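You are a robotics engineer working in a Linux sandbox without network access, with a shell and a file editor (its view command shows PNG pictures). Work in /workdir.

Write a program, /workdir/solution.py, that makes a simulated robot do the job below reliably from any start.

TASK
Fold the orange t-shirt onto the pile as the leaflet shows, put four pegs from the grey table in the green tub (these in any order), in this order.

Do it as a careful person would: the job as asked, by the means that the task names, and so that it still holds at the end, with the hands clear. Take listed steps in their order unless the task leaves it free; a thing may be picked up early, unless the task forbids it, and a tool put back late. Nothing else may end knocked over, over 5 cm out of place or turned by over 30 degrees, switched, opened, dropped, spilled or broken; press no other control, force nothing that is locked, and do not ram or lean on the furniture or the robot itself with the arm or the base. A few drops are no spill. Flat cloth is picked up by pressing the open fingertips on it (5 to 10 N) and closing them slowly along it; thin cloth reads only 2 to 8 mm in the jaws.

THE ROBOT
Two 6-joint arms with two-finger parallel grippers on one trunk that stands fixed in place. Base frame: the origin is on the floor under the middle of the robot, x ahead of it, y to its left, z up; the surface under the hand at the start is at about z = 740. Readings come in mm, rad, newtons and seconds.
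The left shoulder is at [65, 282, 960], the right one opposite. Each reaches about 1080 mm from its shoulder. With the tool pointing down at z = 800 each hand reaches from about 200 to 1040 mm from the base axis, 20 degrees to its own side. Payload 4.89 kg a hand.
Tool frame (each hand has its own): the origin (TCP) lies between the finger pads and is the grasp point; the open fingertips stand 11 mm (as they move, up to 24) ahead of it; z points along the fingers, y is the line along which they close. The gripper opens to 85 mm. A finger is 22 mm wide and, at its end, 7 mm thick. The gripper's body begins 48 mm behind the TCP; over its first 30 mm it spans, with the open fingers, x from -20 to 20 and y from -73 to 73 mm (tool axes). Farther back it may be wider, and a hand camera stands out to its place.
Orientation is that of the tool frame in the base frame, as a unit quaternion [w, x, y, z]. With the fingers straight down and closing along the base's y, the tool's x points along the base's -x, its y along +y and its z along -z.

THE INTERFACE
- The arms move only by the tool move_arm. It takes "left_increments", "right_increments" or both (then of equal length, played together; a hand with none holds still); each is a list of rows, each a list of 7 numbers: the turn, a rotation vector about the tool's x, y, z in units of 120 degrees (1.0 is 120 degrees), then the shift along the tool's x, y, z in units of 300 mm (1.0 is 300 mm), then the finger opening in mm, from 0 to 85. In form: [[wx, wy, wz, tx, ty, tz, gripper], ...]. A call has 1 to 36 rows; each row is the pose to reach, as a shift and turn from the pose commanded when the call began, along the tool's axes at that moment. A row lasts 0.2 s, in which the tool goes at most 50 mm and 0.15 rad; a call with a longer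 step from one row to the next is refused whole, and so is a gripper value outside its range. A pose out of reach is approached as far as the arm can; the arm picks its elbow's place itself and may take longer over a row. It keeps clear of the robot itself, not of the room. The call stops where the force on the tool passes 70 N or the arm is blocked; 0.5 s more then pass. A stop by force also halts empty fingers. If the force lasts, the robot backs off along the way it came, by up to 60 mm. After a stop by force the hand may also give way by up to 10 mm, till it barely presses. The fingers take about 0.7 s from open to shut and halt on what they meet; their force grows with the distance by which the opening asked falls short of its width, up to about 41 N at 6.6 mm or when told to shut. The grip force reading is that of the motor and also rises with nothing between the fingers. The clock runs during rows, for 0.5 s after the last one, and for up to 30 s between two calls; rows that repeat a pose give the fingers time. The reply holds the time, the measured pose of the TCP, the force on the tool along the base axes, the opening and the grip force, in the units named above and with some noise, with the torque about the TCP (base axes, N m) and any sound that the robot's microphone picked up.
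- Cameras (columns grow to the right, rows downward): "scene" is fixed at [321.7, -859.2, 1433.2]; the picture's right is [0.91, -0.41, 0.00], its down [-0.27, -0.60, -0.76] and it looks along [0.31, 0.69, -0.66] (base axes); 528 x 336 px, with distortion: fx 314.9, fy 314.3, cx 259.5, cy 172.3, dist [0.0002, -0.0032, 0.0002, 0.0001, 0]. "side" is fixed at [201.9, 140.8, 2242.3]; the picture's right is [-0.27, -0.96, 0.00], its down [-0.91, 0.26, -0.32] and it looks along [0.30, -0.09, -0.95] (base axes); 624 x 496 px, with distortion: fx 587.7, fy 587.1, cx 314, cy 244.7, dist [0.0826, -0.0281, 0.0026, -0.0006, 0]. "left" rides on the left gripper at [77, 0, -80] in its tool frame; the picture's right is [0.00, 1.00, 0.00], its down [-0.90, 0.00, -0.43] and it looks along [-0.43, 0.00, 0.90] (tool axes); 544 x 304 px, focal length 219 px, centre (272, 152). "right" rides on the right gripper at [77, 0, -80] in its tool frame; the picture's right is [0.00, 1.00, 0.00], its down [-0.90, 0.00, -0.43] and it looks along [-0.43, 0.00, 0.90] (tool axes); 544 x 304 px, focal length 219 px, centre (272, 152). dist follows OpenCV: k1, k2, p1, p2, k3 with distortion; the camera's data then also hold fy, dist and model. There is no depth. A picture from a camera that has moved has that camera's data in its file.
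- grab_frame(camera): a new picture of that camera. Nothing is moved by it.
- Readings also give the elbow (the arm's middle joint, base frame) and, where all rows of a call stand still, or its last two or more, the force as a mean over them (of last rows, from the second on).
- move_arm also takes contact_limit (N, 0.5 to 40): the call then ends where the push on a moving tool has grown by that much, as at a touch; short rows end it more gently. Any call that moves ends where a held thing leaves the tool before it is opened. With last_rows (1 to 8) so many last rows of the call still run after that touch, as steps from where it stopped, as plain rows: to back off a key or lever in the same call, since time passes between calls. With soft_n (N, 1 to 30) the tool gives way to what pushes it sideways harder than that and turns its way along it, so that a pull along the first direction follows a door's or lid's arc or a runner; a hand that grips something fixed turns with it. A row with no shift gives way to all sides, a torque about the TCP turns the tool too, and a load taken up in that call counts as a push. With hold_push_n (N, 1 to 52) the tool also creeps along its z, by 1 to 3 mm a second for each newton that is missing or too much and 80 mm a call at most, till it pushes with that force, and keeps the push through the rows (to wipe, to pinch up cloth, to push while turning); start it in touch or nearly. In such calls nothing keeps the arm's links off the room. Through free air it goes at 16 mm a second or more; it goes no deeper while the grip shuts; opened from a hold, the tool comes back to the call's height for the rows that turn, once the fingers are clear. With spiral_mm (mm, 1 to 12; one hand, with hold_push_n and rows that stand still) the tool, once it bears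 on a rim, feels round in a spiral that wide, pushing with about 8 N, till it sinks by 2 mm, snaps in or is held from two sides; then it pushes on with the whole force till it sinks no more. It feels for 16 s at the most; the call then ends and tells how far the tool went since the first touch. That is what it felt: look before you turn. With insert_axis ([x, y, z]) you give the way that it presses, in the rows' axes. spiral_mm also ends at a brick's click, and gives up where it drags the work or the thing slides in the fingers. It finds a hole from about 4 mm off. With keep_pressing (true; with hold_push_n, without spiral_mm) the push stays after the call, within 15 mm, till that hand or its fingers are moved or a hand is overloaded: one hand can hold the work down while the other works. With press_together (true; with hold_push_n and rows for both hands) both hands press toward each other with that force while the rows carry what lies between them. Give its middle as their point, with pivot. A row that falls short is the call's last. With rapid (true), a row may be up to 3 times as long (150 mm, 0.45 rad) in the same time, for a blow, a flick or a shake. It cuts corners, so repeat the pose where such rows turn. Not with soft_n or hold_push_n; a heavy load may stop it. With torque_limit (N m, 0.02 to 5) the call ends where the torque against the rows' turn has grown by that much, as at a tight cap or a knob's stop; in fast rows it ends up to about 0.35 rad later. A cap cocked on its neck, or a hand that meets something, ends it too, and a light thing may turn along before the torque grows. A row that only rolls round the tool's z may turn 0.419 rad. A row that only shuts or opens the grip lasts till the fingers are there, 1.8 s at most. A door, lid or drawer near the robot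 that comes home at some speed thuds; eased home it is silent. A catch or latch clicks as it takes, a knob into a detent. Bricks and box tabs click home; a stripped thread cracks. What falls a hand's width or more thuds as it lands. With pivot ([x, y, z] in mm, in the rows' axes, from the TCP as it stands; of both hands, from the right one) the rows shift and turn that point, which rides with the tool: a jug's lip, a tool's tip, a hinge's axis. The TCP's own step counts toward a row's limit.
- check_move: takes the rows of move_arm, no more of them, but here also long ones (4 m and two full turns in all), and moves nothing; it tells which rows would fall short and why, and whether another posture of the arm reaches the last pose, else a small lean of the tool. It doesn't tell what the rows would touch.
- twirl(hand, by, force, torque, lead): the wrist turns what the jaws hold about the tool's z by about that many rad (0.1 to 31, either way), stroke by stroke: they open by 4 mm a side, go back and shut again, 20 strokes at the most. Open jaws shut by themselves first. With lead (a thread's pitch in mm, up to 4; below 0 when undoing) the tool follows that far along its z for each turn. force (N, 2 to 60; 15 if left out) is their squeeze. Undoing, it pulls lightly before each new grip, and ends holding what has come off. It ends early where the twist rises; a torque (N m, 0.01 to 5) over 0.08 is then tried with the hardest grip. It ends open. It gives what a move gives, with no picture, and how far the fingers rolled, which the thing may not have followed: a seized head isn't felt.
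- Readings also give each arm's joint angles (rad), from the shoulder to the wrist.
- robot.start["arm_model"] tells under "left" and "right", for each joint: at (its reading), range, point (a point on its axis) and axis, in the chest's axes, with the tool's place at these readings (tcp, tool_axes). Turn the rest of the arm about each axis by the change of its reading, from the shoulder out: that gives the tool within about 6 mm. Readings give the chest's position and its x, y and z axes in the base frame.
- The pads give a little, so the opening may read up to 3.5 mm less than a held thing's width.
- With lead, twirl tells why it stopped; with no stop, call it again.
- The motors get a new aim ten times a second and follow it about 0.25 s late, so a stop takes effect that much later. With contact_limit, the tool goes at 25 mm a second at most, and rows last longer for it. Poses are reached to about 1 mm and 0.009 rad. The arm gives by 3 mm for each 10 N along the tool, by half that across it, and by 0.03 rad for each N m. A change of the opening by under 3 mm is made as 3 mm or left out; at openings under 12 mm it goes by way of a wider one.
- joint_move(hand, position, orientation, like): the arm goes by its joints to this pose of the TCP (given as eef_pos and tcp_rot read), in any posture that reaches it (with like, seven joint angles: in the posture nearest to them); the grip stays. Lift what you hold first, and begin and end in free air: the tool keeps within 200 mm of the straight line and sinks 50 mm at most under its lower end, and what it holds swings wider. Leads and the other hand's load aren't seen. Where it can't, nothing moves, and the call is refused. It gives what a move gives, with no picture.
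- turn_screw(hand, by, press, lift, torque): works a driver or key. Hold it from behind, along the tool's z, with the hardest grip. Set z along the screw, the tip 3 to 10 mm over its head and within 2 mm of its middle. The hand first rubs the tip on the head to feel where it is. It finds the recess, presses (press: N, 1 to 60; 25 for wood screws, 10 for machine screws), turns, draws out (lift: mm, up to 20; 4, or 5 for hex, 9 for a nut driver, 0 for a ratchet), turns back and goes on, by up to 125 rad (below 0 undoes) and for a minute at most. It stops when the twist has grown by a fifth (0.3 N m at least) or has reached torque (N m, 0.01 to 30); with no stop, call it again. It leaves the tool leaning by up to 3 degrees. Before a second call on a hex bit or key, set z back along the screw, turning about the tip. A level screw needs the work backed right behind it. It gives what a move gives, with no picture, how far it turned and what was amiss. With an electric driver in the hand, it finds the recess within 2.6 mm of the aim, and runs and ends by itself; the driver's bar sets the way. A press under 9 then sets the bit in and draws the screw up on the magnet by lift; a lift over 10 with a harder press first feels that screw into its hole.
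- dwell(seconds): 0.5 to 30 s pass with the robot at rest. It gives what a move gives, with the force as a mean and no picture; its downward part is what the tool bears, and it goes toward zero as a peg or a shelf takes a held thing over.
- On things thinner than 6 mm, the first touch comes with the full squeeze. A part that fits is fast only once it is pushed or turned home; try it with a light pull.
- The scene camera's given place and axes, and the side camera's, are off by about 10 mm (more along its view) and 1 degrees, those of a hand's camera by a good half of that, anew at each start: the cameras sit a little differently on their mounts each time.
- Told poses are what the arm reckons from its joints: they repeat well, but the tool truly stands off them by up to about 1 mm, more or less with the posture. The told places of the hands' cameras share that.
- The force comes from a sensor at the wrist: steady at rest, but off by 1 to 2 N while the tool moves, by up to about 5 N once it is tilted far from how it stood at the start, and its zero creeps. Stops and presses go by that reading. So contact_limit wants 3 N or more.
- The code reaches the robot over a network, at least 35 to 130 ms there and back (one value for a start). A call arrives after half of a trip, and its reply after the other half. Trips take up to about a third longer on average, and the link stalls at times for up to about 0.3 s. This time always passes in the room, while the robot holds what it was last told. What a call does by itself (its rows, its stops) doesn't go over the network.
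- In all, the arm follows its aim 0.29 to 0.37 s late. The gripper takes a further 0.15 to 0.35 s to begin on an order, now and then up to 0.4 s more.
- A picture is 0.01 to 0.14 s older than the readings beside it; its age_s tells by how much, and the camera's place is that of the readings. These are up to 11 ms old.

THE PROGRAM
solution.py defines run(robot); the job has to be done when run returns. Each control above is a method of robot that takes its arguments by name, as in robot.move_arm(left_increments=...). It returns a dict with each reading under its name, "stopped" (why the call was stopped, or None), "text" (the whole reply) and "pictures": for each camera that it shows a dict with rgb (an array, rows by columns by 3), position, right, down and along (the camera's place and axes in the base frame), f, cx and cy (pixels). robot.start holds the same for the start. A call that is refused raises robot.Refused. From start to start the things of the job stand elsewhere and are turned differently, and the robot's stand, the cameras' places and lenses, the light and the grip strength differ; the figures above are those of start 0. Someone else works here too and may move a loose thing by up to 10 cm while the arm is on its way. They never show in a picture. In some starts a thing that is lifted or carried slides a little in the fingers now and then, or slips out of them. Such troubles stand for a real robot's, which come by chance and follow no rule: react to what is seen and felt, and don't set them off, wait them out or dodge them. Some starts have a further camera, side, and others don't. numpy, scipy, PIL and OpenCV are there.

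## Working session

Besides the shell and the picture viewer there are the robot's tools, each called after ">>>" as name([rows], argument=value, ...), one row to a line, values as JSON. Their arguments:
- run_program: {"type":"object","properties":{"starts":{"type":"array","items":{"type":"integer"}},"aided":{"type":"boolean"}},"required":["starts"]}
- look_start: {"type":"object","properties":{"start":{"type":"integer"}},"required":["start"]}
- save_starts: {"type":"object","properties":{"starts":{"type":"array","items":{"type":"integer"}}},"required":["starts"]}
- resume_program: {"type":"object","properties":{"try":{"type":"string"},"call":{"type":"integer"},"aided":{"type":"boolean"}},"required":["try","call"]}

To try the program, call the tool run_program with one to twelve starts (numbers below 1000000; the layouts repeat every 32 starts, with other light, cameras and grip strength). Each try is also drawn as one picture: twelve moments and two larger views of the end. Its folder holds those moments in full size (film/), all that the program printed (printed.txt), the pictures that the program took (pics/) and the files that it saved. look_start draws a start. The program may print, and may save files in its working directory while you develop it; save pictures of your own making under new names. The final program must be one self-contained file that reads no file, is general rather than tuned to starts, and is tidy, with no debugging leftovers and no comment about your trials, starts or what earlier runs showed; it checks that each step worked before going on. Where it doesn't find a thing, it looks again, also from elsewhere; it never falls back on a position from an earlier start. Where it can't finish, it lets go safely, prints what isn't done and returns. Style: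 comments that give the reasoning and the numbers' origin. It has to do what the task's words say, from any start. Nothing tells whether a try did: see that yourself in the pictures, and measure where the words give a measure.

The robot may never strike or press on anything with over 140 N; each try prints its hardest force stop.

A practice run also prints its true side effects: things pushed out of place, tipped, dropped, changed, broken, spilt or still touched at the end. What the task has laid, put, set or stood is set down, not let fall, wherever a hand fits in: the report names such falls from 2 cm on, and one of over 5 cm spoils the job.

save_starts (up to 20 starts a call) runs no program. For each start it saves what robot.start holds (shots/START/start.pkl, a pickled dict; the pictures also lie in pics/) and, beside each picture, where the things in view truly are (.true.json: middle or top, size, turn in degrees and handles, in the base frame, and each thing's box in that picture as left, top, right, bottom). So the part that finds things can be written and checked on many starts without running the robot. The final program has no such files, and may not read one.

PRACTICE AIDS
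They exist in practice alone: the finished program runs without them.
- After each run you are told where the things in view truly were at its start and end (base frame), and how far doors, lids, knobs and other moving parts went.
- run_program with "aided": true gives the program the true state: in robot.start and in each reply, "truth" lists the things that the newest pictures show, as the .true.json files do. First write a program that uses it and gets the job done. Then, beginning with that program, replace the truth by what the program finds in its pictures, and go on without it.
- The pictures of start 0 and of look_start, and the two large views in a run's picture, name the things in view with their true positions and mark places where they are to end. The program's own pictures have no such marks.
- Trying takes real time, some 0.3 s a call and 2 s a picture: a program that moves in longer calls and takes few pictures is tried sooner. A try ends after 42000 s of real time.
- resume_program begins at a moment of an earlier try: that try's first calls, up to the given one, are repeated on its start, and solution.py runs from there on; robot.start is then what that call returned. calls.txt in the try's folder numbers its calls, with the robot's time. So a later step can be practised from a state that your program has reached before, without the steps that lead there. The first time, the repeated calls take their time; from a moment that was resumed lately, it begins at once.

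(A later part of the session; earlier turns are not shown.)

```bash
cd /workdir; mkdir -p dev; cat > dev/mont.py <<'E'
import pickle,sys,cv2,numpy as np
cam=sys.argv[1]; ids=[int(a) for a in sys.argv[3:]]
ims=[]
for i in ids:
    s=pickle.load(open(f'shots/{i}/start.pkl','rb'))
    if cam not in s['pictures']: continue
    im=s['pictures'][cam]['rgb'][...,::-1].copy()
    im=cv2.resize(im,(624,496) if cam=='side' else (528,336))
    cv2.putText(im,str(i),(5,25),0,1,(0,255,255),2); ims.append(im)
while len(ims)%3: ims.append(ims[0]*0)
cv2.imwrite(sys.argv[2],np.vstack([np.hstack(ims[i:i+3]) for i in range(0,len(ims),3)]))
E
python3 dev/mont.py side /tmp/m1.png 0 1 2 3 4 5 6 7 8; python3 dev/mont.py scene /tmp/m2.png 0 1 2 3 4 5 6 7 8 9 10 11
python3 - <<'E'
import json,pickle,glob
for i in range(32):
    s=pickle.load(open(f'shots/{i}/start.pkl','rb'))
    th={}
    for f in glob.glob(f'shots/{i}/pics/*.true.json'):
        for t in json.load(open(f))['things']:
            th[(t['name'],tuple(t.get('centre',t.get('top'))))]=t
    print(i,{c:(p['rgb'].shape[:2],round(p['f']),p['position'].round().tolist()) for c,p in s['pictures'].items() if c in('scene','side','left')})
    for k,t in sorted(th.items()):
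        if 'top' in t: continue
        print('    ',t['name'],t['centre'],t.get('size',''),t.get('yaw',''),t.get('own_corners',''),t.get('neck',''),t.get('lies_open',''),t.get('top_z',''))
E
```

```text
0 {'scene': ((336, 528), 315, [322.0, -859.0, 1433.0]), 'left': ((304, 544), 219, [499.0, 305.0, 1140.0]), 'side': ((496, 624), 588, [202.0, 141.0, 2242.0])}
     folded t-shirt [559.0, -394.0, 771.0] [189.0, 229.0, 21.0] -73.0    
     folded t-shirt [562.0, -398.0, 750.0] [189.0, 229.0, 21.0] -75.0    
     green tub [535.0, 443.0, 767.0] [160.0, 130.0, 55.0] 143.0    
     orange t-shirt [646.0, -35.0, 742.0]   [[408.0, 121.0, 742.0], [423.0, -211.0, 742.0], [771.0, -281.0, 744.0], [750.0, 218.0, 750.0]] [848.0, -26.0, 742.0] 1.0 760.0
     peg [372.0, -478.0, 748.0] [107.0, 16.0, 16.0] 87.0    
     peg [780.0, 233.0, 748.0] [107.0, 16.0, 16.0] -106.0    
     peg [914.0, 477.0, 748.0] [107.0, 16.0, 16.0] -174.0    
     peg [995.0, -328.0, 748.0] [107.0, 16.0, 16.0] 30.0    
1 {'scene': ((336, 528), 456, [1141.0, 634.0, 2110.0]), 'left': ((304, 544), 219, [503.0, 169.0, 1139.0]), 'side': ((496, 624), 657, [86.0, -147.0, 2283.0])}
     folded t-shirt [422.0, -546.0, 771.0] [189.0, 229.0, 21.0] -81.0    
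     folded t-shirt [424.0, -549.0, 750.0] [189.0, 229.0, 21.0] -84.0    
     green tub [462.0, 285.0, 767.0] [160.0, 130.0, 55.0] 52.0    
     orange t-shirt [521.0, -130.0, 742.0]   [[281.0, 24.0, 742.0], [299.0, -308.0, 742.0], [649.0, -376.0, 743.0], [623.0, 128.0, 743.0]] [724.0, -119.0, 742.0] 1.0 748.0
     peg [504.0, 470.0, 748.0] [107.0, 16.0, 16.0] -23.0    
     peg [706.0, -484.0, 748.0] [107.0, 16.0, 16.0] -162.0    
     peg [759.0, 192.0, 748.0] [107.0, 16.0, 16.0] 170.0    
     peg [945.0, -542.0, 748.0] [107.0, 16.0, 16.0] -14.0    
2 {'scene': ((336, 528), 382, [1079.0, -899.0, 1856.0]), 'left': ((304, 544), 219, [596.0, 410.0, 1156.0]), 'side': ((496, 624), 657, [225.0, -1253.0, 2128.0])}
     folded t-shirt [417.0, -472.0, 750.0] [189.0, 229.0, 21.0] -102.0    
     folded t-shirt [420.0, -458.0, 771.0] [189.0, 229.0, 21.0] -99.0    
     green tub [461.0, 428.0, 767.0] [160.0, 130.0, 55.0] 17.0    
     orange t-shirt [513.0, -2.0, 742.0]   [[281.0, 164.0, 742.0], [282.0, -169.0, 742.0], [628.0, -254.0, 743.0], [627.0, 250.0, 743.0]] [716.0, -2.0, 742.0] 1.0 748.0
     peg [659.0, -370.0, 748.0] [107.0, 16.0, 16.0] 27.0    
     peg [663.0, -514.0, 748.0] [107.0, 16.0, 16.0] 87.0    
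     peg [754.0, 523.0, 748.0] [107.0, 16.0, 16.0] 157.0    
     peg [942.0, 390.0, 748.0] [107.0, 16.0, 16.0] 10.0    
3 {'scene': ((336, 528), 347, [1240.0, 669.0, 1394.0]), 'left': ((304, 544), 219, [569.0, 311.0, 1102.0]), 'side': ((496, 624), 466, [170.0, -824.0, 1162.0])}
     folded t-shirt [576.0, -422.0, 750.0] [189.0, 229.0, 21.0] -95.0    
     folded t-shirt [578.0, -411.0, 771.0] [189.0, 229.0, 21.0] -92.0    
     green tub [529.0, 382.0, 767.0] [160.0, 130.0, 55.0] -109.0    
     orange t-shirt [644.0, 5.0, 742.0]   [[404.0, 159.0, 742.0], [422.0, -173.0, 742.0], [772.0, -241.0, 743.0], [745.0, 263.0, 743.0]] [847.0, 16.0, 742.0] 1.0 749.0
     peg [719.0, 437.0, 748.0] [107.0, 16.0, 16.0] -140.0    
     peg [852.0, -422.0, 748.0] [107.0, 16.0, 16.0] -173.0    
     peg [856.0, -342.0, 748.0] [107.0, 16.0, 16.0] 127.0    
     peg [954.0, 420.0, 748.0] [107.0, 16.0, 16.0] 95.0    
4 {'scene': ((336, 528), 343, [214.0, -873.0, 1438.0]), 'left': ((304, 544), 219, [537.0, 358.0, 1091.0]), 'side': ((496, 624), 421, [320.0, -15.0, 1944.0])}
     folded t-shirt [638.0, -449.0, 771.0] [189.0, 229.0, 21.0] -88.0    
     green tub [593.0, 442.0, 767.0] [160.0, 130.0, 55.0] 66.0    
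     orange t-shirt [671.0, -30.0, 742.0]   [[431.0, 124.0, 742.0], [449.0, -208.0, 742.0], [799.0, -276.0, 743.0], [773.0, 228.0, 743.0]] [874.0, -19.0, 742.0] 1.0 748.0
     peg [712.0, -629.0, 748.0] [107.0, 16.0, 16.0] 13.0    
     peg [882.0, 514.0, 748.0] [107.0, 16.0, 16.0] -68.0    
     peg [885.0, -288.0, 748.0] [107.0, 16.0, 16.0] -62.0    
     peg [1024.0, 353.0, 748.0] [107.0, 16.0, 16.0] 60.0    
5 {'scene': ((336, 528), 253, [973.0, -657.0, 1722.0]), 'left': ((304, 544), 219, [561.0, 292.0, 1068.0]), 'side': ((496, 624), 395, [380.0, -193.0, 1893.0])}
     folded t-shirt [613.0, -444.0, 771.0] [189.0, 229.0, 21.0] -65.0    
     folded t-shirt [615.0, -454.0, 750.0] [189.0, 229.0, 21.0] -68.0    
     green tub [635.0, 358.0, 767.0] [160.0, 130.0, 55.0] -13.0    
     orange t-shirt [689.0, -31.0, 742.0]   [[450.0, 124.0, 742.0], [466.0, -208.0, 742.0], [816.0, -277.0, 743.0], [791.0, 227.0, 743.0]] [892.0, -21.0, 742.0] 1.0 748.0
     peg [867.0, 429.0, 748.0] [107.0, 16.0, 16.0] 173.0    
     peg [888.0, -570.0, 748.0] [107.0, 16.0, 16.0] -164.0    
     peg [905.0, 282.0, 748.0] [107.0, 16.0, 16.0] 152.0    
     peg [951.0, -442.0, 748.0] [107.0, 16.0, 16.0] -117.0    
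6 {'scene': ((336, 528), 305, [1020.0, -775.0, 1465.0]), 'left': ((304, 544), 219, [570.0, 296.0, 1066.0]), 'side': ((496, 624), 502, [132.0, -887.0, 1270.0])}
     folded t-shirt [418.0, -466.0, 771.0] [189.0, 229.0, 21.0] -82.0    
     folded t-shirt [420.0, -469.0, 750.0] [189.0, 229.0, 21.0] -84.0    
     green tub [398.0, 266.0, 767.0] [160.0, 130.0, 55.0] -28.0    
     leaflet [809.0, -69.0, 873.0] [420.0, 193.0, 265.0] -89.0    
     orange t-shirt [464.0, -46.0, 742.0]   [[225.0, 110.0, 742.0], [240.0, -223.0, 742.0], [590.0, -293.0, 743.0], [567.0, 211.0, 743.0]] [667.0, -37.0, 742.0] 1.0 748.0
     peg [654.0, 418.0, 748.0] [107.0, 16.0, 16.0] 80.0    
     peg [795.0, -419.0, 748.0] [107.0, 16.0, 16.0] -122.0    
     peg [937.0, -401.0, 748.0] [107.0, 16.0, 16.0] -169.0    
     peg [938.0, 291.0, 748.0] [107.0, 16.0, 16.0] -10.0    
7 {'scene': ((336, 528), 456, [48.0, -1113.0, 1603.0]), 'left': ((304, 544), 219, [513.0, 310.0, 1086.0]), 'side': ((496, 624), 363, [821.0, -230.0, 1960.0])}
     folded t-shirt [582.0, -411.0, 771.0] [189.0, 229.0, 21.0] -81.0    
     folded t-shirt [585.0, -413.0, 750.0] [189.0, 229.0, 21.0] -83.0    
     green tub [669.0, 388.0, 767.0] [160.0, 130.0, 55.0] -93.0    
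     orange t-shirt [671.0, -30.0, 742.0]   [[431.0, 124.0, 742.0], [449.0, -208.0, 742.0], [799.0, -276.0, 743.0], [773.0, 228.0, 743.0]] [874.0, -19.0, 742.0] 1.0 748.0
     peg [811.0, 358.0, 748.0] [107.0, 16.0, 16.0] -25.0    
     peg [886.0, 223.0, 748.0] [107.0, 16.0, 16.0] -161.0    
     peg [914.0, -403.0, 748.0] [107.0, 16.0, 16.0] -36.0    
     peg [963.0, -566.0, 748.0] [107.0, 16.0, 16.0] 39.0    
8 {'scene': ((336, 528), 422, [186.0, -835.0, 1456.0]), 'left': ((304, 544), 219, [510.0, 241.0, 1067.0]), 'side': ((496, 624), 596, [226.0, -295.0, 2230.0])}
     folded t-shirt [533.0, -458.0, 750.0] [189.0, 229.0, 21.0] -101.0    
     folded t-shirt [536.0, -444.0, 771.0] [189.0, 229.0, 21.0] -98.0    
     green tub [497.0, 339.0, 767.0] [160.0, 130.0, 55.0] -161.0    
     orange t-shirt [604.0, -5.0, 742.0]   [[364.0, 150.0, 742.0], [381.0, -183.0, 742.0], [731.0, -251.0, 743.0], [706.0, 253.0, 743.0]] [807.0, 5.0, 742.0] 1.0 748.0
     peg [806.0, 350.0, 748.0] [107.0, 16.0, 16.0] -86.0    
     peg [833.0, -508.0, 748.0] [107.0, 16.0, 16.0] -121.0    
     peg [932.0, -349.0, 748.0] [107.0, 16.0, 16.0] -156.0    
     peg [1030.0, 251.0, 748.0] [107.0, 16.0, 16.0] -153.0    
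9 {'scene': ((336, 528), 342, [486.0, -624.0, 1635.0]), 'left': ((304, 544), 219, [539.0, 404.0, 1068.0]), 'side': ((496, 624), 476, [786.0, 186.0, 1967.0])}
     folded t-shirt [593.0, -340.0, 771.0] [189.0, 229.0, 21.0] -87.0    
     folded t-shirt [594.0, -347.0, 750.0] [189.0, 229.0, 21.0] -90.0    
     green tub [614.0, 533.0, 767.0] [160.0, 130.0, 55.0] 46.0    
     orange t-shirt [671.0, 20.0, 742.0]   [[431.0, 174.0, 742.0], [449.0, -158.0, 742.0], [799.0, -226.0, 743.0], [773.0, 278.0, 743.0]] [874.0, 31.0, 742.0] 1.0 748.0
     peg [760.0, -322.0, 748.0] [107.0, 16.0, 16.0] 89.0    
     peg [896.0, 476.0, 748.0] [107.0, 16.0, 16.0] -119.0    
     peg [968.0, -340.0, 748.0] [107.0, 16.0, 16.0] -40.0    
     peg [976.0, 320.0, 748.0] [107.0, 16.0, 16.0] -118.0    
10 {'scene': ((336, 528), 456, [-65.0, -594.0, 2041.0]), 'left': ((304, 544), 219, [480.0, 245.0, 1137.0]), 'side': ((496, 624), 493, [888.0, 93.0, 2031.0])}
     folded t-shirt [582.0, -428.0, 750.0] [189.0, 229.0, 21.0] -102.0    
     folded t-shirt [585.0, -415.0, 771.0] [189.0, 229.0, 21.0] -100.0    
     green tub [563.0, 263.0, 767.0] [160.0, 130.0, 55.0] -76.0    
     orange t-shirt [671.0, -30.0, 742.0]   [[431.0, 124.0, 742.0], [449.0, -208.0, 742.0], [799.0, -276.0, 743.0], [773.0, 228.0, 743.0]] [874.0, -19.0, 742.0] 1.0 748.0
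     peg [636.0, 533.0, 748.0] [107.0, 16.0, 16.0] 83.0    
     peg [915.0, 406.0, 748.0] [107.0, 16.0, 16.0] 169.0    
     peg [964.0, -315.0, 748.0] [107.0, 16.0, 16.0] -115.0    
     peg [1008.0, -525.0, 748.0] [107.0, 16.0, 16.0] -19.0    
11 {'scene': ((336, 528), 268, [1015.0, -824.0, 1751.0]), 'left': ((304, 544), 219, [484.0, -16.0, 1130.0]), 'side': ((496, 624), 510, [22.0, 602.0, 1225.0])}
     folded t-shirt [372.0, -700.0, 750.0] [189.0, 229.0, 21.0] -104.0    
     folded t-shirt [376.0, -688.0, 771.0] [189.0, 229.0, 21.0] -102.0    
     green tub [447.0, 183.0, 767.0] [160.0, 130.0, 55.0] 159.0    
     leaflet [831.0, -287.0, 873.0] [420.0, 193.0, 265.0] -81.0    
     orange t-shirt [471.0, -229.0, 742.0]   [[231.0, -75.0, 742.0], [249.0, -408.0, 742.0], [600.0, -474.0, 743.0], [571.0, 30.0, 743.0]] [674.0, -217.0, 742.0] 1.0 748.0
     peg [314.0, 230.0, 748.0] [107.0, 16.0, 16.0] 101.0    
     peg [642.0, -804.0, 748.0] [107.0, 16.0, 16.0] 70.0    
     peg [761.0, -797.0, 748.0] [107.0, 16.0, 16.0] -109.0    
     peg [885.0, 85.0, 748.0] [107.0, 16.0, 16.0] -156.0    
12 {'scene': ((336, 528), 456, [1357.0, -462.0, 1999.0]), 'left': ((304, 544), 219, [581.0, 286.0, 1108.0]), 'side': ((496, 624), 524, [472.0, 31.0, 1945.0])}
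     folded t-shirt [553.0, -353.0, 771.0] [189.0, 229.0, 21.0] -87.0    
     folded t-shirt [555.0, -359.0, 750.0] [189.0, 229.0, 21.0] -89.0    
     green tub [806.0, 389.0, 767.0] [160.0, 130.0, 55.0] 145.0    
     orange t-shirt [621.0, 20.0, 742.0]   [[381.0, 174.0, 742.0], [399.0, -158.0, 742.0], [749.0, -226.0, 743.0], [723.0, 278.0, 743.0]] [824.0, 31.0, 742.0] 1.0 748.0
     peg [588.0, 579.0, 748.0] [107.0, 16.0, 16.0] -131.0    
     peg [781.0, -269.0, 748.0] [107.0, 16.0, 16.0] 174.0    
     peg [867.0, -420.0, 748.0] [107.0, 16.0, 16.0] 16.0    
     peg [925.0, 100.0, 748.0] [107.0, 16.0, 16.0] -99.0    
13 {'scene': ((336, 528), 309, [1131.0, 656.0, 1658.0]), 'left': ((304, 544), 219, [563.0, 320.0, 1143.0]), 'side': ((496, 624), 657, [19.0, 131.0, 2260.0])}
     folded t-shirt [534.0, -349.0, 771.0] [189.0, 229.0, 21.0] -85.0    
     folded t-shirt [536.0, -355.0, 750.0] [189.0, 229.0, 21.0] -88.0    
     green tub [436.0, 488.0, 767.0] [160.0, 130.0, 55.0] 0.0    
     orange t-shirt [571.0, 20.0, 742.0]   [[331.0, 174.0, 742.0], [349.0, -158.0, 742.0], [699.0, -226.0, 743.0], [673.0, 278.0, 743.0]] [774.0, 31.0, 742.0] 1.0 748.0
     peg [659.0, 381.0, 748.0] [107.0, 16.0, 16.0] -31.0    
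     peg [735.0, -471.0, 748.0] [107.0, 16.0, 16.0] -120.0    
     peg [920.0, 512.0, 748.0] [107.0, 16.0, 16.0] 15.0    
     peg [981.0, -454.0, 748.0] [107.0, 16.0, 16.0] -80.0    
14 {'scene': ((336, 528), 362, [497.0, -790.0, 1510.0]), 'left': ((304, 544), 219, [581.0, 316.0, 1088.0]), 'side': ((496, 624), 521, [384.0, -22.0, 1881.0])}
     folded t-shirt [519.0, -429.0, 771.0] [189.0, 229.0, 21.0] -79.0    
     folded t-shirt [521.0, -431.0, 750.0] [189.0, 229.0, 21.0] -81.0    
     green tub [683.0, 396.0, 767.0] [160.0, 130.0, 55.0] -5.0    
     orange t-shirt [650.0, 3.0, 742.0]   [[403.0, 144.0, 742.0], [437.0, -187.0, 742.0], [790.0, -237.0, 743.0], [738.0, 265.0, 743.0]] [852.0, 23.0, 742.0] 1.0 749.0
     peg [453.0, 452.0, 748.0] [107.0, 16.0, 16.0] 162.0    
     peg [803.0, -400.0, 748.0] [107.0, 16.0, 16.0] 90.0    
     peg [905.0, -353.0, 748.0] [107.0, 16.0, 16.0] 58.0    
     peg [1020.0, 319.0, 748.0] [107.0, 16.0, 16.0] -19.0    
15 {'scene': ((336, 528), 456, [268.0, -1476.0, 1904.0]), 'left': ((304, 544), 219, [467.0, 256.0, 1146.0]), 'side': ((496, 624), 438, [522.0, -304.0, 1933.0])}
     folded t-shirt [553.0, -348.0, 750.0] [189.0, 229.0, 21.0] -91.0    
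     folded t-shirt [553.0, -340.0, 771.0] [189.0, 229.0, 21.0] -88.0    
     green tub [506.0, 473.0, 767.0] [160.0, 130.0, 55.0] -96.0    
     orange t-shirt [687.0, -8.0, 742.0]   [[454.0, 156.0, 742.0], [458.0, -177.0, 742.0], [804.0, -259.0, 743.0], [799.0, 246.0, 743.0]] [890.0, -6.0, 742.0] 1.0 749.0
     peg [820.0, -415.0, 748.0] [107.0, 16.0, 16.0] -21.0    
     peg [895.0, 439.0, 748.0] [107.0, 16.0, 16.0] 16.0    
     peg [922.0, -498.0, 748.0] [107.0, 16.0, 16.0] 34.0    
     peg [1021.0, 286.0, 748.0] [107.0, 16.0, 16.0] -158.0    
16 {'scene': ((336, 528), 291, [148.0, -382.0, 1786.0]), 'left': ((304, 544), 219, [592.0, 343.0, 1078.0]), 'side': ((496, 624), 538, [902.0, 253.0, 2306.0])}
     folded t-shirt [662.0, -306.0, 771.0] [189.0, 229.0, 21.0] -68.0    
     folded t-shirt [664.0, -314.0, 750.0] [189.0, 229.0, 21.0] -71.0    
     green tub [601.0, 555.0, 767.0] [160.0, 130.0, 55.0] -101.0    
     orange t-shirt [678.0, 89.0, 742.0]   [[435.0, 239.0, 742.0], [459.0, -93.0, 742.0], [811.0, -154.0, 743.0], [774.0, 349.0, 743.0]] [880.0, 104.0, 742.0] 1.0 750.0
     peg [554.0, -522.0, 748.0] [107.0, 16.0, 16.0] 62.0    
     peg [772.0, 471.0, 748.0] [107.0, 16.0, 16.0] -129.0    
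     peg [889.0, -479.0, 748.0] [107.0, 16.0, 16.0] -160.0    
     peg [901.0, 486.0, 748.0] [107.0, 16.0, 16.0] 14.0    
17 {'scene': ((336, 528), 316, [1118.0, 618.0, 1656.0]), 'left': ((304, 544), 219, [560.0, 276.0, 1121.0]), 'side': ((496, 624), 545, [6.0, 756.0, 1302.0])}
     folded t-shirt [548.0, -411.0, 771.0] [189.0, 229.0, 21.0] -86.0    
     folded t-shirt [549.0, -418.0, 750.0] [189.0, 229.0, 21.0] -89.0    
     green tub [575.0, 357.0, 767.0] [160.0, 130.0, 55.0] 171.0    
     orange t-shirt [621.0, -30.0, 742.0]   [[381.0, 124.0, 742.0], [399.0, -208.0, 742.0], [749.0, -276.0, 743.0], [723.0, 228.0, 743.0]] [824.0, -19.0, 742.0] 1.0 748.0
     peg [668.0, -590.0, 748.0] [107.0, 16.0, 16.0] -43.0    
     peg [706.0, 455.0, 748.0] [107.0, 16.0, 16.0] 101.0    
     peg [896.0, 503.0, 748.0] [107.0, 16.0, 16.0] -82.0    
     peg [928.0, -461.0, 748.0] [107.0, 16.0, 16.0] 31.0    
18 {'scene': ((336, 528), 275, [1233.0, -701.0, 1599.0]), 'left': ((304, 544), 219, [439.0, 219.0, 1075.0]), 'side': ((496, 624), 653, [66.0, 940.0, 1816.0])}
     folded t-shirt [678.0, -406.0, 771.0] [189.0, 229.0, 21.0] -74.0    
     folded t-shirt [680.0, -409.0, 750.0] [189.0, 229.0, 21.0] -77.0    
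     green tub [560.0, 406.0, 767.0] [160.0, 130.0, 55.0] -77.0    
     orange t-shirt [671.0, 20.0, 742.0]   [[431.0, 174.0, 742.0], [449.0, -158.0, 742.0], [799.0, -226.0, 743.0], [773.0, 278.0, 743.0]] [874.0, 31.0, 742.0] 1.0 748.0
     peg [701.0, 590.0, 748.0] [107.0, 16.0, 16.0] 31.0    
     peg [849.0, 297.0, 748.0] [107.0, 16.0, 16.0] -139.0    
     peg [886.0, -582.0, 748.0] [107.0, 16.0, 16.0] 19.0    
     peg [1110.0, -372.0, 748.0] [107.0, 16.0, 16.0] 51.0    
19 {'scene': ((336, 528), 298, [1201.0, 417.0, 1741.0]), 'left': ((304, 544), 219, [450.0, 195.0, 1158.0]), 'side': ((496, 624), 402, [323.0, 74.0, 1966.0])}
     folded t-shirt [568.0, -348.0, 771.0] [189.0, 229.0, 21.0] -85.0    
     folded t-shirt [570.0, -353.0, 750.0] [189.0, 229.0, 21.0] -88.0    
     green tub [498.0, 394.0, 767.0] [160.0, 130.0, 55.0] -125.0    
     orange t-shirt [603.0, 28.0, 742.0]   [[365.0, 185.0, 742.0], [379.0, -148.0, 742.0], [728.0, -219.0, 743.0], [707.0, 285.0, 743.0]] [806.0, 37.0, 742.0] 1.0 748.0
     peg [514.0, -556.0, 748.0] [107.0, 16.0, 16.0] -49.0    
     peg [747.0, 420.0, 748.0] [107.0, 16.0, 16.0] 161.0    
     peg [970.0, -511.0, 748.0] [107.0, 16.0, 16.0] 8.0    
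     peg [982.0, 395.0, 748.0] [107.0, 16.0, 16.0] 135.0    
20 {'scene': ((336, 528), 364, [53.0, 730.0, 2010.0]), 'left': ((304, 544), 219, [469.0, 302.0, 1143.0]), 'side': ((496, 624), 413, [304.0, -215.0, 1903.0])}
     folded t-shirt [531.0, -287.0, 771.0] [189.0, 229.0, 21.0] -80.0    
     folded t-shirt [533.0, -289.0, 750.0] [189.0, 229.0, 21.0] -82.0    
     green tub [571.0, 537.0, 767.0] [160.0, 130.0, 55.0] 123.0    
     orange t-shirt [604.0, 66.0, 742.0]   [[363.0, 219.0, 742.0], [383.0, -113.0, 742.0], [733.0, -179.0, 743.0], [704.0, 325.0, 743.0]] [807.0, 78.0, 742.0] 1.0 749.0
     peg [483.0, -502.0, 748.0] [107.0, 16.0, 16.0] -63.0    
     peg [819.0, 423.0, 748.0] [107.0, 16.0, 16.0] 109.0    
     peg [934.0, -404.0, 748.0] [107.0, 16.0, 16.0] -176.0    
     peg [947.0, 353.0, 748.0] [107.0, 16.0, 16.0] -160.0    
21 {'scene': ((336, 528), 290, [639.0, 703.0, 1632.0]), 'left': ((304, 544), 219, [523.0, 236.0, 1109.0]), 'side': ((496, 624), 411, [434.0, -152.0, 1880.0])}
     folded t-shirt [616.0, -357.0, 771.0] [189.0, 229.0, 21.0] -86.0    
     folded t-shirt [618.0, -363.0, 750.0] [189.0, 229.0, 21.0] -88.0    
     green tub [618.0, 379.0, 767.0] [160.0, 130.0, 55.0] 67.0    
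     orange t-shirt [736.0, 44.0, 742.0]   [[498.0, 200.0, 742.0], [512.0, -132.0, 742.0], [862.0, -203.0, 743.0], [840.0, 301.0, 743.0]] [939.0, 53.0, 742.0] 1.0 748.0
     peg [825.0, -461.0, 748.0] [107.0, 16.0, 16.0] -83.0    
     peg [842.0, 459.0, 748.0] [107.0, 16.0, 16.0] 52.0    
     peg [927.0, -435.0, 748.0] [107.0, 16.0, 16.0] 101.0    
     peg [945.0, 382.0, 748.0] [107.0, 16.0, 16.0] -87.0    
22 {'scene': ((336, 528), 456, [-15.0, 699.0, 1868.0]), 'left': ((304, 544), 219, [555.0, 356.0, 1072.0]), 'side': ((496, 624), 650, [167.0, -308.0, 2202.0])}
     folded t-shirt [535.0, -427.0, 771.0] [189.0, 229.0, 21.0] -74.0    
     folded t-shirt [537.0, -429.0, 750.0] [189.0, 229.0, 21.0] -77.0    
     green tub [570.0, 336.0, 767.0] [160.0, 130.0, 55.0] 173.0    
     orange t-shirt [631.0, -15.0, 742.0]   [[406.0, 160.0, 742.0], [393.0, -172.0, 742.0], [736.0, -272.0, 743.0], [756.0, 232.0, 743.0]] [834.0, -24.0, 742.0] 1.0 748.0
     peg [572.0, -621.0, 748.0] [107.0, 16.0, 16.0] -163.0    
     peg [764.0, -449.0, 748.0] [107.0, 16.0, 16.0] -151.0    
     peg [791.0, 468.0, 748.0] [107.0, 16.0, 16.0] -40.0    
     peg [984.0, 402.0, 748.0] [107.0, 16.0, 16.0] 64.0    
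23 {'scene': ((336, 528), 360, [1340.0, 684.0, 1544.0]), 'left': ((304, 544), 219, [466.0, 325.0, 1118.0]), 'side': ((496, 624), 412, [438.0, -308.0, 1939.0])}
     folded t-shirt [647.0, -308.0, 771.0] [189.0, 229.0, 21.0] -85.0    
     folded t-shirt [649.0, -314.0, 750.0] [189.0, 229.0, 21.0] -88.0    
     green tub [646.0, 367.0, 767.0] [160.0, 130.0, 55.0] -180.0    
     orange t-shirt [721.0, 70.0, 742.0]   [[481.0, 224.0, 742.0], [499.0, -108.0, 742.0], [849.0, -176.0, 743.0], [823.0, 328.0, 743.0]] [924.0, 81.0, 742.0] 1.0 748.0
     peg [611.0, -505.0, 748.0] [107.0, 16.0, 16.0] 95.0    
     peg [734.0, 639.0, 748.0] [107.0, 16.0, 16.0] 8.0    
     peg [906.0, 432.0, 748.0] [107.0, 16.0, 16.0] -71.0    
     peg [947.0, -468.0, 748.0] [107.0, 16.0, 16.0] -116.0    
24 {'scene': ((336, 528), 456, [54.0, -888.0, 1808.0]), 'left': ((304, 544), 219, [565.0, 373.0, 1146.0]), 'side': ((496, 624), 492, [403.0, -181.0, 1975.0])}
     green tub [688.0, 474.0, 767.0] [160.0, 130.0, 55.0] 52.0    
     orange t-shirt [711.0, 131.0, 742.0]   [[484.0, 303.0, 742.0], [476.0, -30.0, 742.0], [820.0, -124.0, 743.0], [832.0, 380.0, 743.0]] [914.0, 126.0, 742.0] 1.0 748.0
     peg [848.0, 648.0, 748.0] [107.0, 16.0, 16.0] -62.0    
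     peg [897.0, 520.0, 748.0] [107.0, 16.0, 16.0] -39.0    
     peg [953.0, -351.0, 748.0] [107.0, 16.0, 16.0] 45.0    
     peg [1072.0, -309.0, 748.0] [107.0, 16.0, 16.0] -143.0    
25 {'scene': ((336, 528), 321, [966.0, 753.0, 1688.0]), 'left': ((304, 544), 219, [500.0, 356.0, 1088.0]), 'side': ((496, 624), 392, [276.0, -112.0, 1990.0])}
     folded t-shirt [479.0, -364.0, 771.0] [189.0, 229.0, 21.0] -78.0    
     folded t-shirt [482.0, -366.0, 750.0] [189.0, 229.0, 21.0] -81.0    
     green tub [413.0, 579.0, 767.0] [160.0, 130.0, 55.0] -139.0    
     leaflet [888.0, 109.0, 873.0] [420.0, 193.0, 265.0] -77.0    
     orange t-shirt [519.0, 101.0, 742.0]   [[287.0, 267.0, 742.0], [288.0, -66.0, 742.0], [635.0, -151.0, 743.0], [633.0, 354.0, 743.0]] [722.0, 102.0, 742.0] 1.0 748.0
     peg [565.0, -552.0, 748.0] [107.0, 16.0, 16.0] -5.0    
     peg [631.0, 466.0, 748.0] [107.0, 16.0, 16.0] -34.0    
     peg [780.0, -234.0, 748.0] [107.0, 16.0, 16.0] 121.0    
     peg [888.0, 523.0, 748.0] [107.0, 16.0, 16.0] 144.0    
26 {'scene': ((336, 528), 396, [1089.0, 537.0, 1734.0]), 'left': ((304, 544), 219, [509.0, 279.0, 1093.0]), 'side': ((496, 624), 442, [441.0, -266.0, 1977.0])}
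     folded t-shirt [686.0, -472.0, 750.0] [189.0, 229.0, 21.0] -109.0    
     folded t-shirt [690.0, -465.0, 771.0] [189.0, 229.0, 21.0] -106.0    
     green tub [864.0, 349.0, 767.0] [160.0, 130.0, 55.0] -171.0    
     orange t-shirt [656.0, -31.0, 742.0]   [[422.0, 131.0, 742.0], [428.0, -201.0, 742.0], [775.0, -281.0, 743.0], [766.0, 223.0, 743.0]] [859.0, -28.0, 742.0] 1.0 748.0
     peg [523.0, 408.0, 748.0] [107.0, 16.0, 16.0] 104.0    
     peg [593.0, 227.0, 748.0] [107.0, 16.0, 16.0] -179.0    
     peg [916.0, -358.0, 748.0] [107.0, 16.0, 16.0] -105.0    
     peg [981.0, -570.0, 748.0] [107.0, 16.0, 16.0] 175.0    
27 {'scene': ((336, 528), 342, [1167.0, 732.0, 1550.0]), 'left': ((304, 544), 219, [540.0, 354.0, 1150.0]), 'side': ((496, 624), 535, [191.0, -952.0, 1153.0])}
     folded t-shirt [517.0, -350.0, 771.0] [189.0, 229.0, 21.0] -77.0    
     folded t-shirt [520.0, -352.0, 750.0] [189.0, 229.0, 21.0] -80.0    
     green tub [548.0, 533.0, 767.0] [160.0, 130.0, 55.0] -124.0    
     orange t-shirt [622.0, 47.0, 742.0]   [[382.0, 201.0, 742.0], [400.0, -132.0, 742.0], [748.0, -197.0, 742.0], [723.0, 305.0, 743.0]] [825.0, 58.0, 742.0] 1.0 751.0
     peg [570.0, -537.0, 748.0] [107.0, 16.0, 16.0] 50.0    
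     peg [808.0, -446.0, 748.0] [107.0, 16.0, 16.0] 41.0    
     peg [889.0, 422.0, 748.0] [107.0, 16.0, 16.0] 99.0    
     peg [919.0, 226.0, 748.0] [107.0, 16.0, 16.0] -98.0    
28 {'scene': ((336, 528), 439, [1181.0, 585.0, 1601.0]), 'left': ((304, 544), 219, [448.0, 474.0, 1157.0]), 'side': ((496, 624), 523, [383.0, 58.0, 1847.0])}
     folded t-shirt [518.0, -323.0, 750.0] [189.0, 229.0, 21.0] -101.0    
     folded t-shirt [521.0, -309.0, 771.0] [189.0, 229.0, 21.0] -98.0    
     green tub [593.0, 451.0, 767.0] [160.0, 130.0, 55.0] 29.0    
     leaflet [997.0, 171.0, 873.0] [420.0, 193.0, 265.0] -86.0    
     orange t-shirt [621.0, 70.0, 742.0]   [[381.0, 224.0, 742.0], [399.0, -108.0, 742.0], [749.0, -176.0, 743.0], [723.0, 328.0, 743.0]] [824.0, 81.0, 742.0] 1.0 748.0
     peg [398.0, 447.0, 748.0] [107.0, 16.0, 16.0] -79.0    
     peg [441.0, 591.0, 748.0] [107.0, 16.0, 16.0] -167.0    
     peg [741.0, -225.0, 748.0] [107.0, 16.0, 16.0] -17.0    
     peg [867.0, -196.0, 748.0] [107.0, 16.0, 16.0] -59.0    
29 {'scene': ((336, 528), 306, [1062.0, -775.0, 1436.0]), 'left': ((304, 544), 219, [509.0, 329.0, 1089.0]), 'side': ((496, 624), 657, [-547.0, -1597.0, 2077.0])}
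     folded t-shirt [569.0, -429.0, 771.0] [189.0, 229.0, 21.0] -83.0    
     folded t-shirt [571.0, -433.0, 750.0] [189.0, 229.0, 21.0] -85.0    
     green tub [408.0, 333.0, 767.0] [160.0, 130.0, 55.0] -11.0    
     orange t-shirt [571.0, -30.0, 742.0]   [[331.0, 124.0, 742.0], [349.0, -208.0, 742.0], [699.0, -276.0, 743.0], [673.0, 228.0, 743.0]] [774.0, -19.0, 742.0] 1.0 748.0
     peg [670.0, 269.0, 748.0] [107.0, 16.0, 16.0] -165.0    
     peg [794.0, 354.0, 748.0] [107.0, 16.0, 16.0] -105.0    
     peg [904.0, -404.0, 748.0] [107.0, 16.0, 16.0] -83.0    
     peg [1005.0, -284.0, 748.0] [107.0, 16.0, 16.0] -30.0    
30 {'scene': ((336, 528), 290, [608.0, -824.0, 1724.0]), 'left': ((304, 544), 219, [492.0, 360.0, 1161.0]), 'side': ((496, 624), 397, [720.0, -104.0, 2058.0])}
     folded t-shirt [596.0, -374.0, 750.0] [189.0, 229.0, 21.0] -95.0    
     folded t-shirt [598.0, -363.0, 771.0] [189.0, 229.0, 21.0] -93.0    
     green tub [576.0, 350.0, 767.0] [160.0, 130.0, 55.0] -7.0    
     orange t-shirt [642.0, 27.0, 742.0]   [[402.0, 182.0, 742.0], [419.0, -151.0, 742.0], [769.0, -219.0, 743.0], [744.0, 285.0, 743.0]] [845.0, 37.0, 742.0] 1.0 748.0
     peg [546.0, -555.0, 748.0] [107.0, 16.0, 16.0] 36.0    
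     peg [684.0, 525.0, 748.0] [107.0, 16.0, 16.0] -58.0    
     peg [922.0, 567.0, 748.0] [107.0, 16.0, 16.0] -165.0    
     peg [996.0, -348.0, 748.0] [107.0, 16.0, 16.0] 127.0    
31 {'scene': ((336, 528), 319, [995.0, 732.0, 1661.0]), 'left': ((304, 544), 219, [566.0, 350.0, 1157.0]), 'side': ((496, 624), 406, [415.0, -125.0, 1950.0])}
     folded t-shirt [679.0, -441.0, 750.0] [189.0, 229.0, 21.0] -116.0    
     folded t-shirt [685.0, -439.0, 771.0] [189.0, 229.0, 21.0] -114.0    
     green tub [599.0, 471.0, 767.0] [160.0, 130.0, 55.0] 87.0    
     orange t-shirt [690.0, -26.0, 742.0]   [[445.0, 121.0, 742.0], [473.0, -211.0, 742.0], [825.0, -267.0, 743.0], [783.0, 235.0, 743.0]] [892.0, -9.0, 742.0] 1.0 749.0
     peg [762.0, 415.0, 748.0] [107.0, 16.0, 16.0] 65.0    
     peg [892.0, -349.0, 748.0] [107.0, 16.0, 16.0] -83.0    
     peg [903.0, 498.0, 748.0] [107.0, 16.0, 16.0] 20.0    
     peg [970.0, -456.0, 748.0] [107.0, 16.0, 16.0] -55.0    
```

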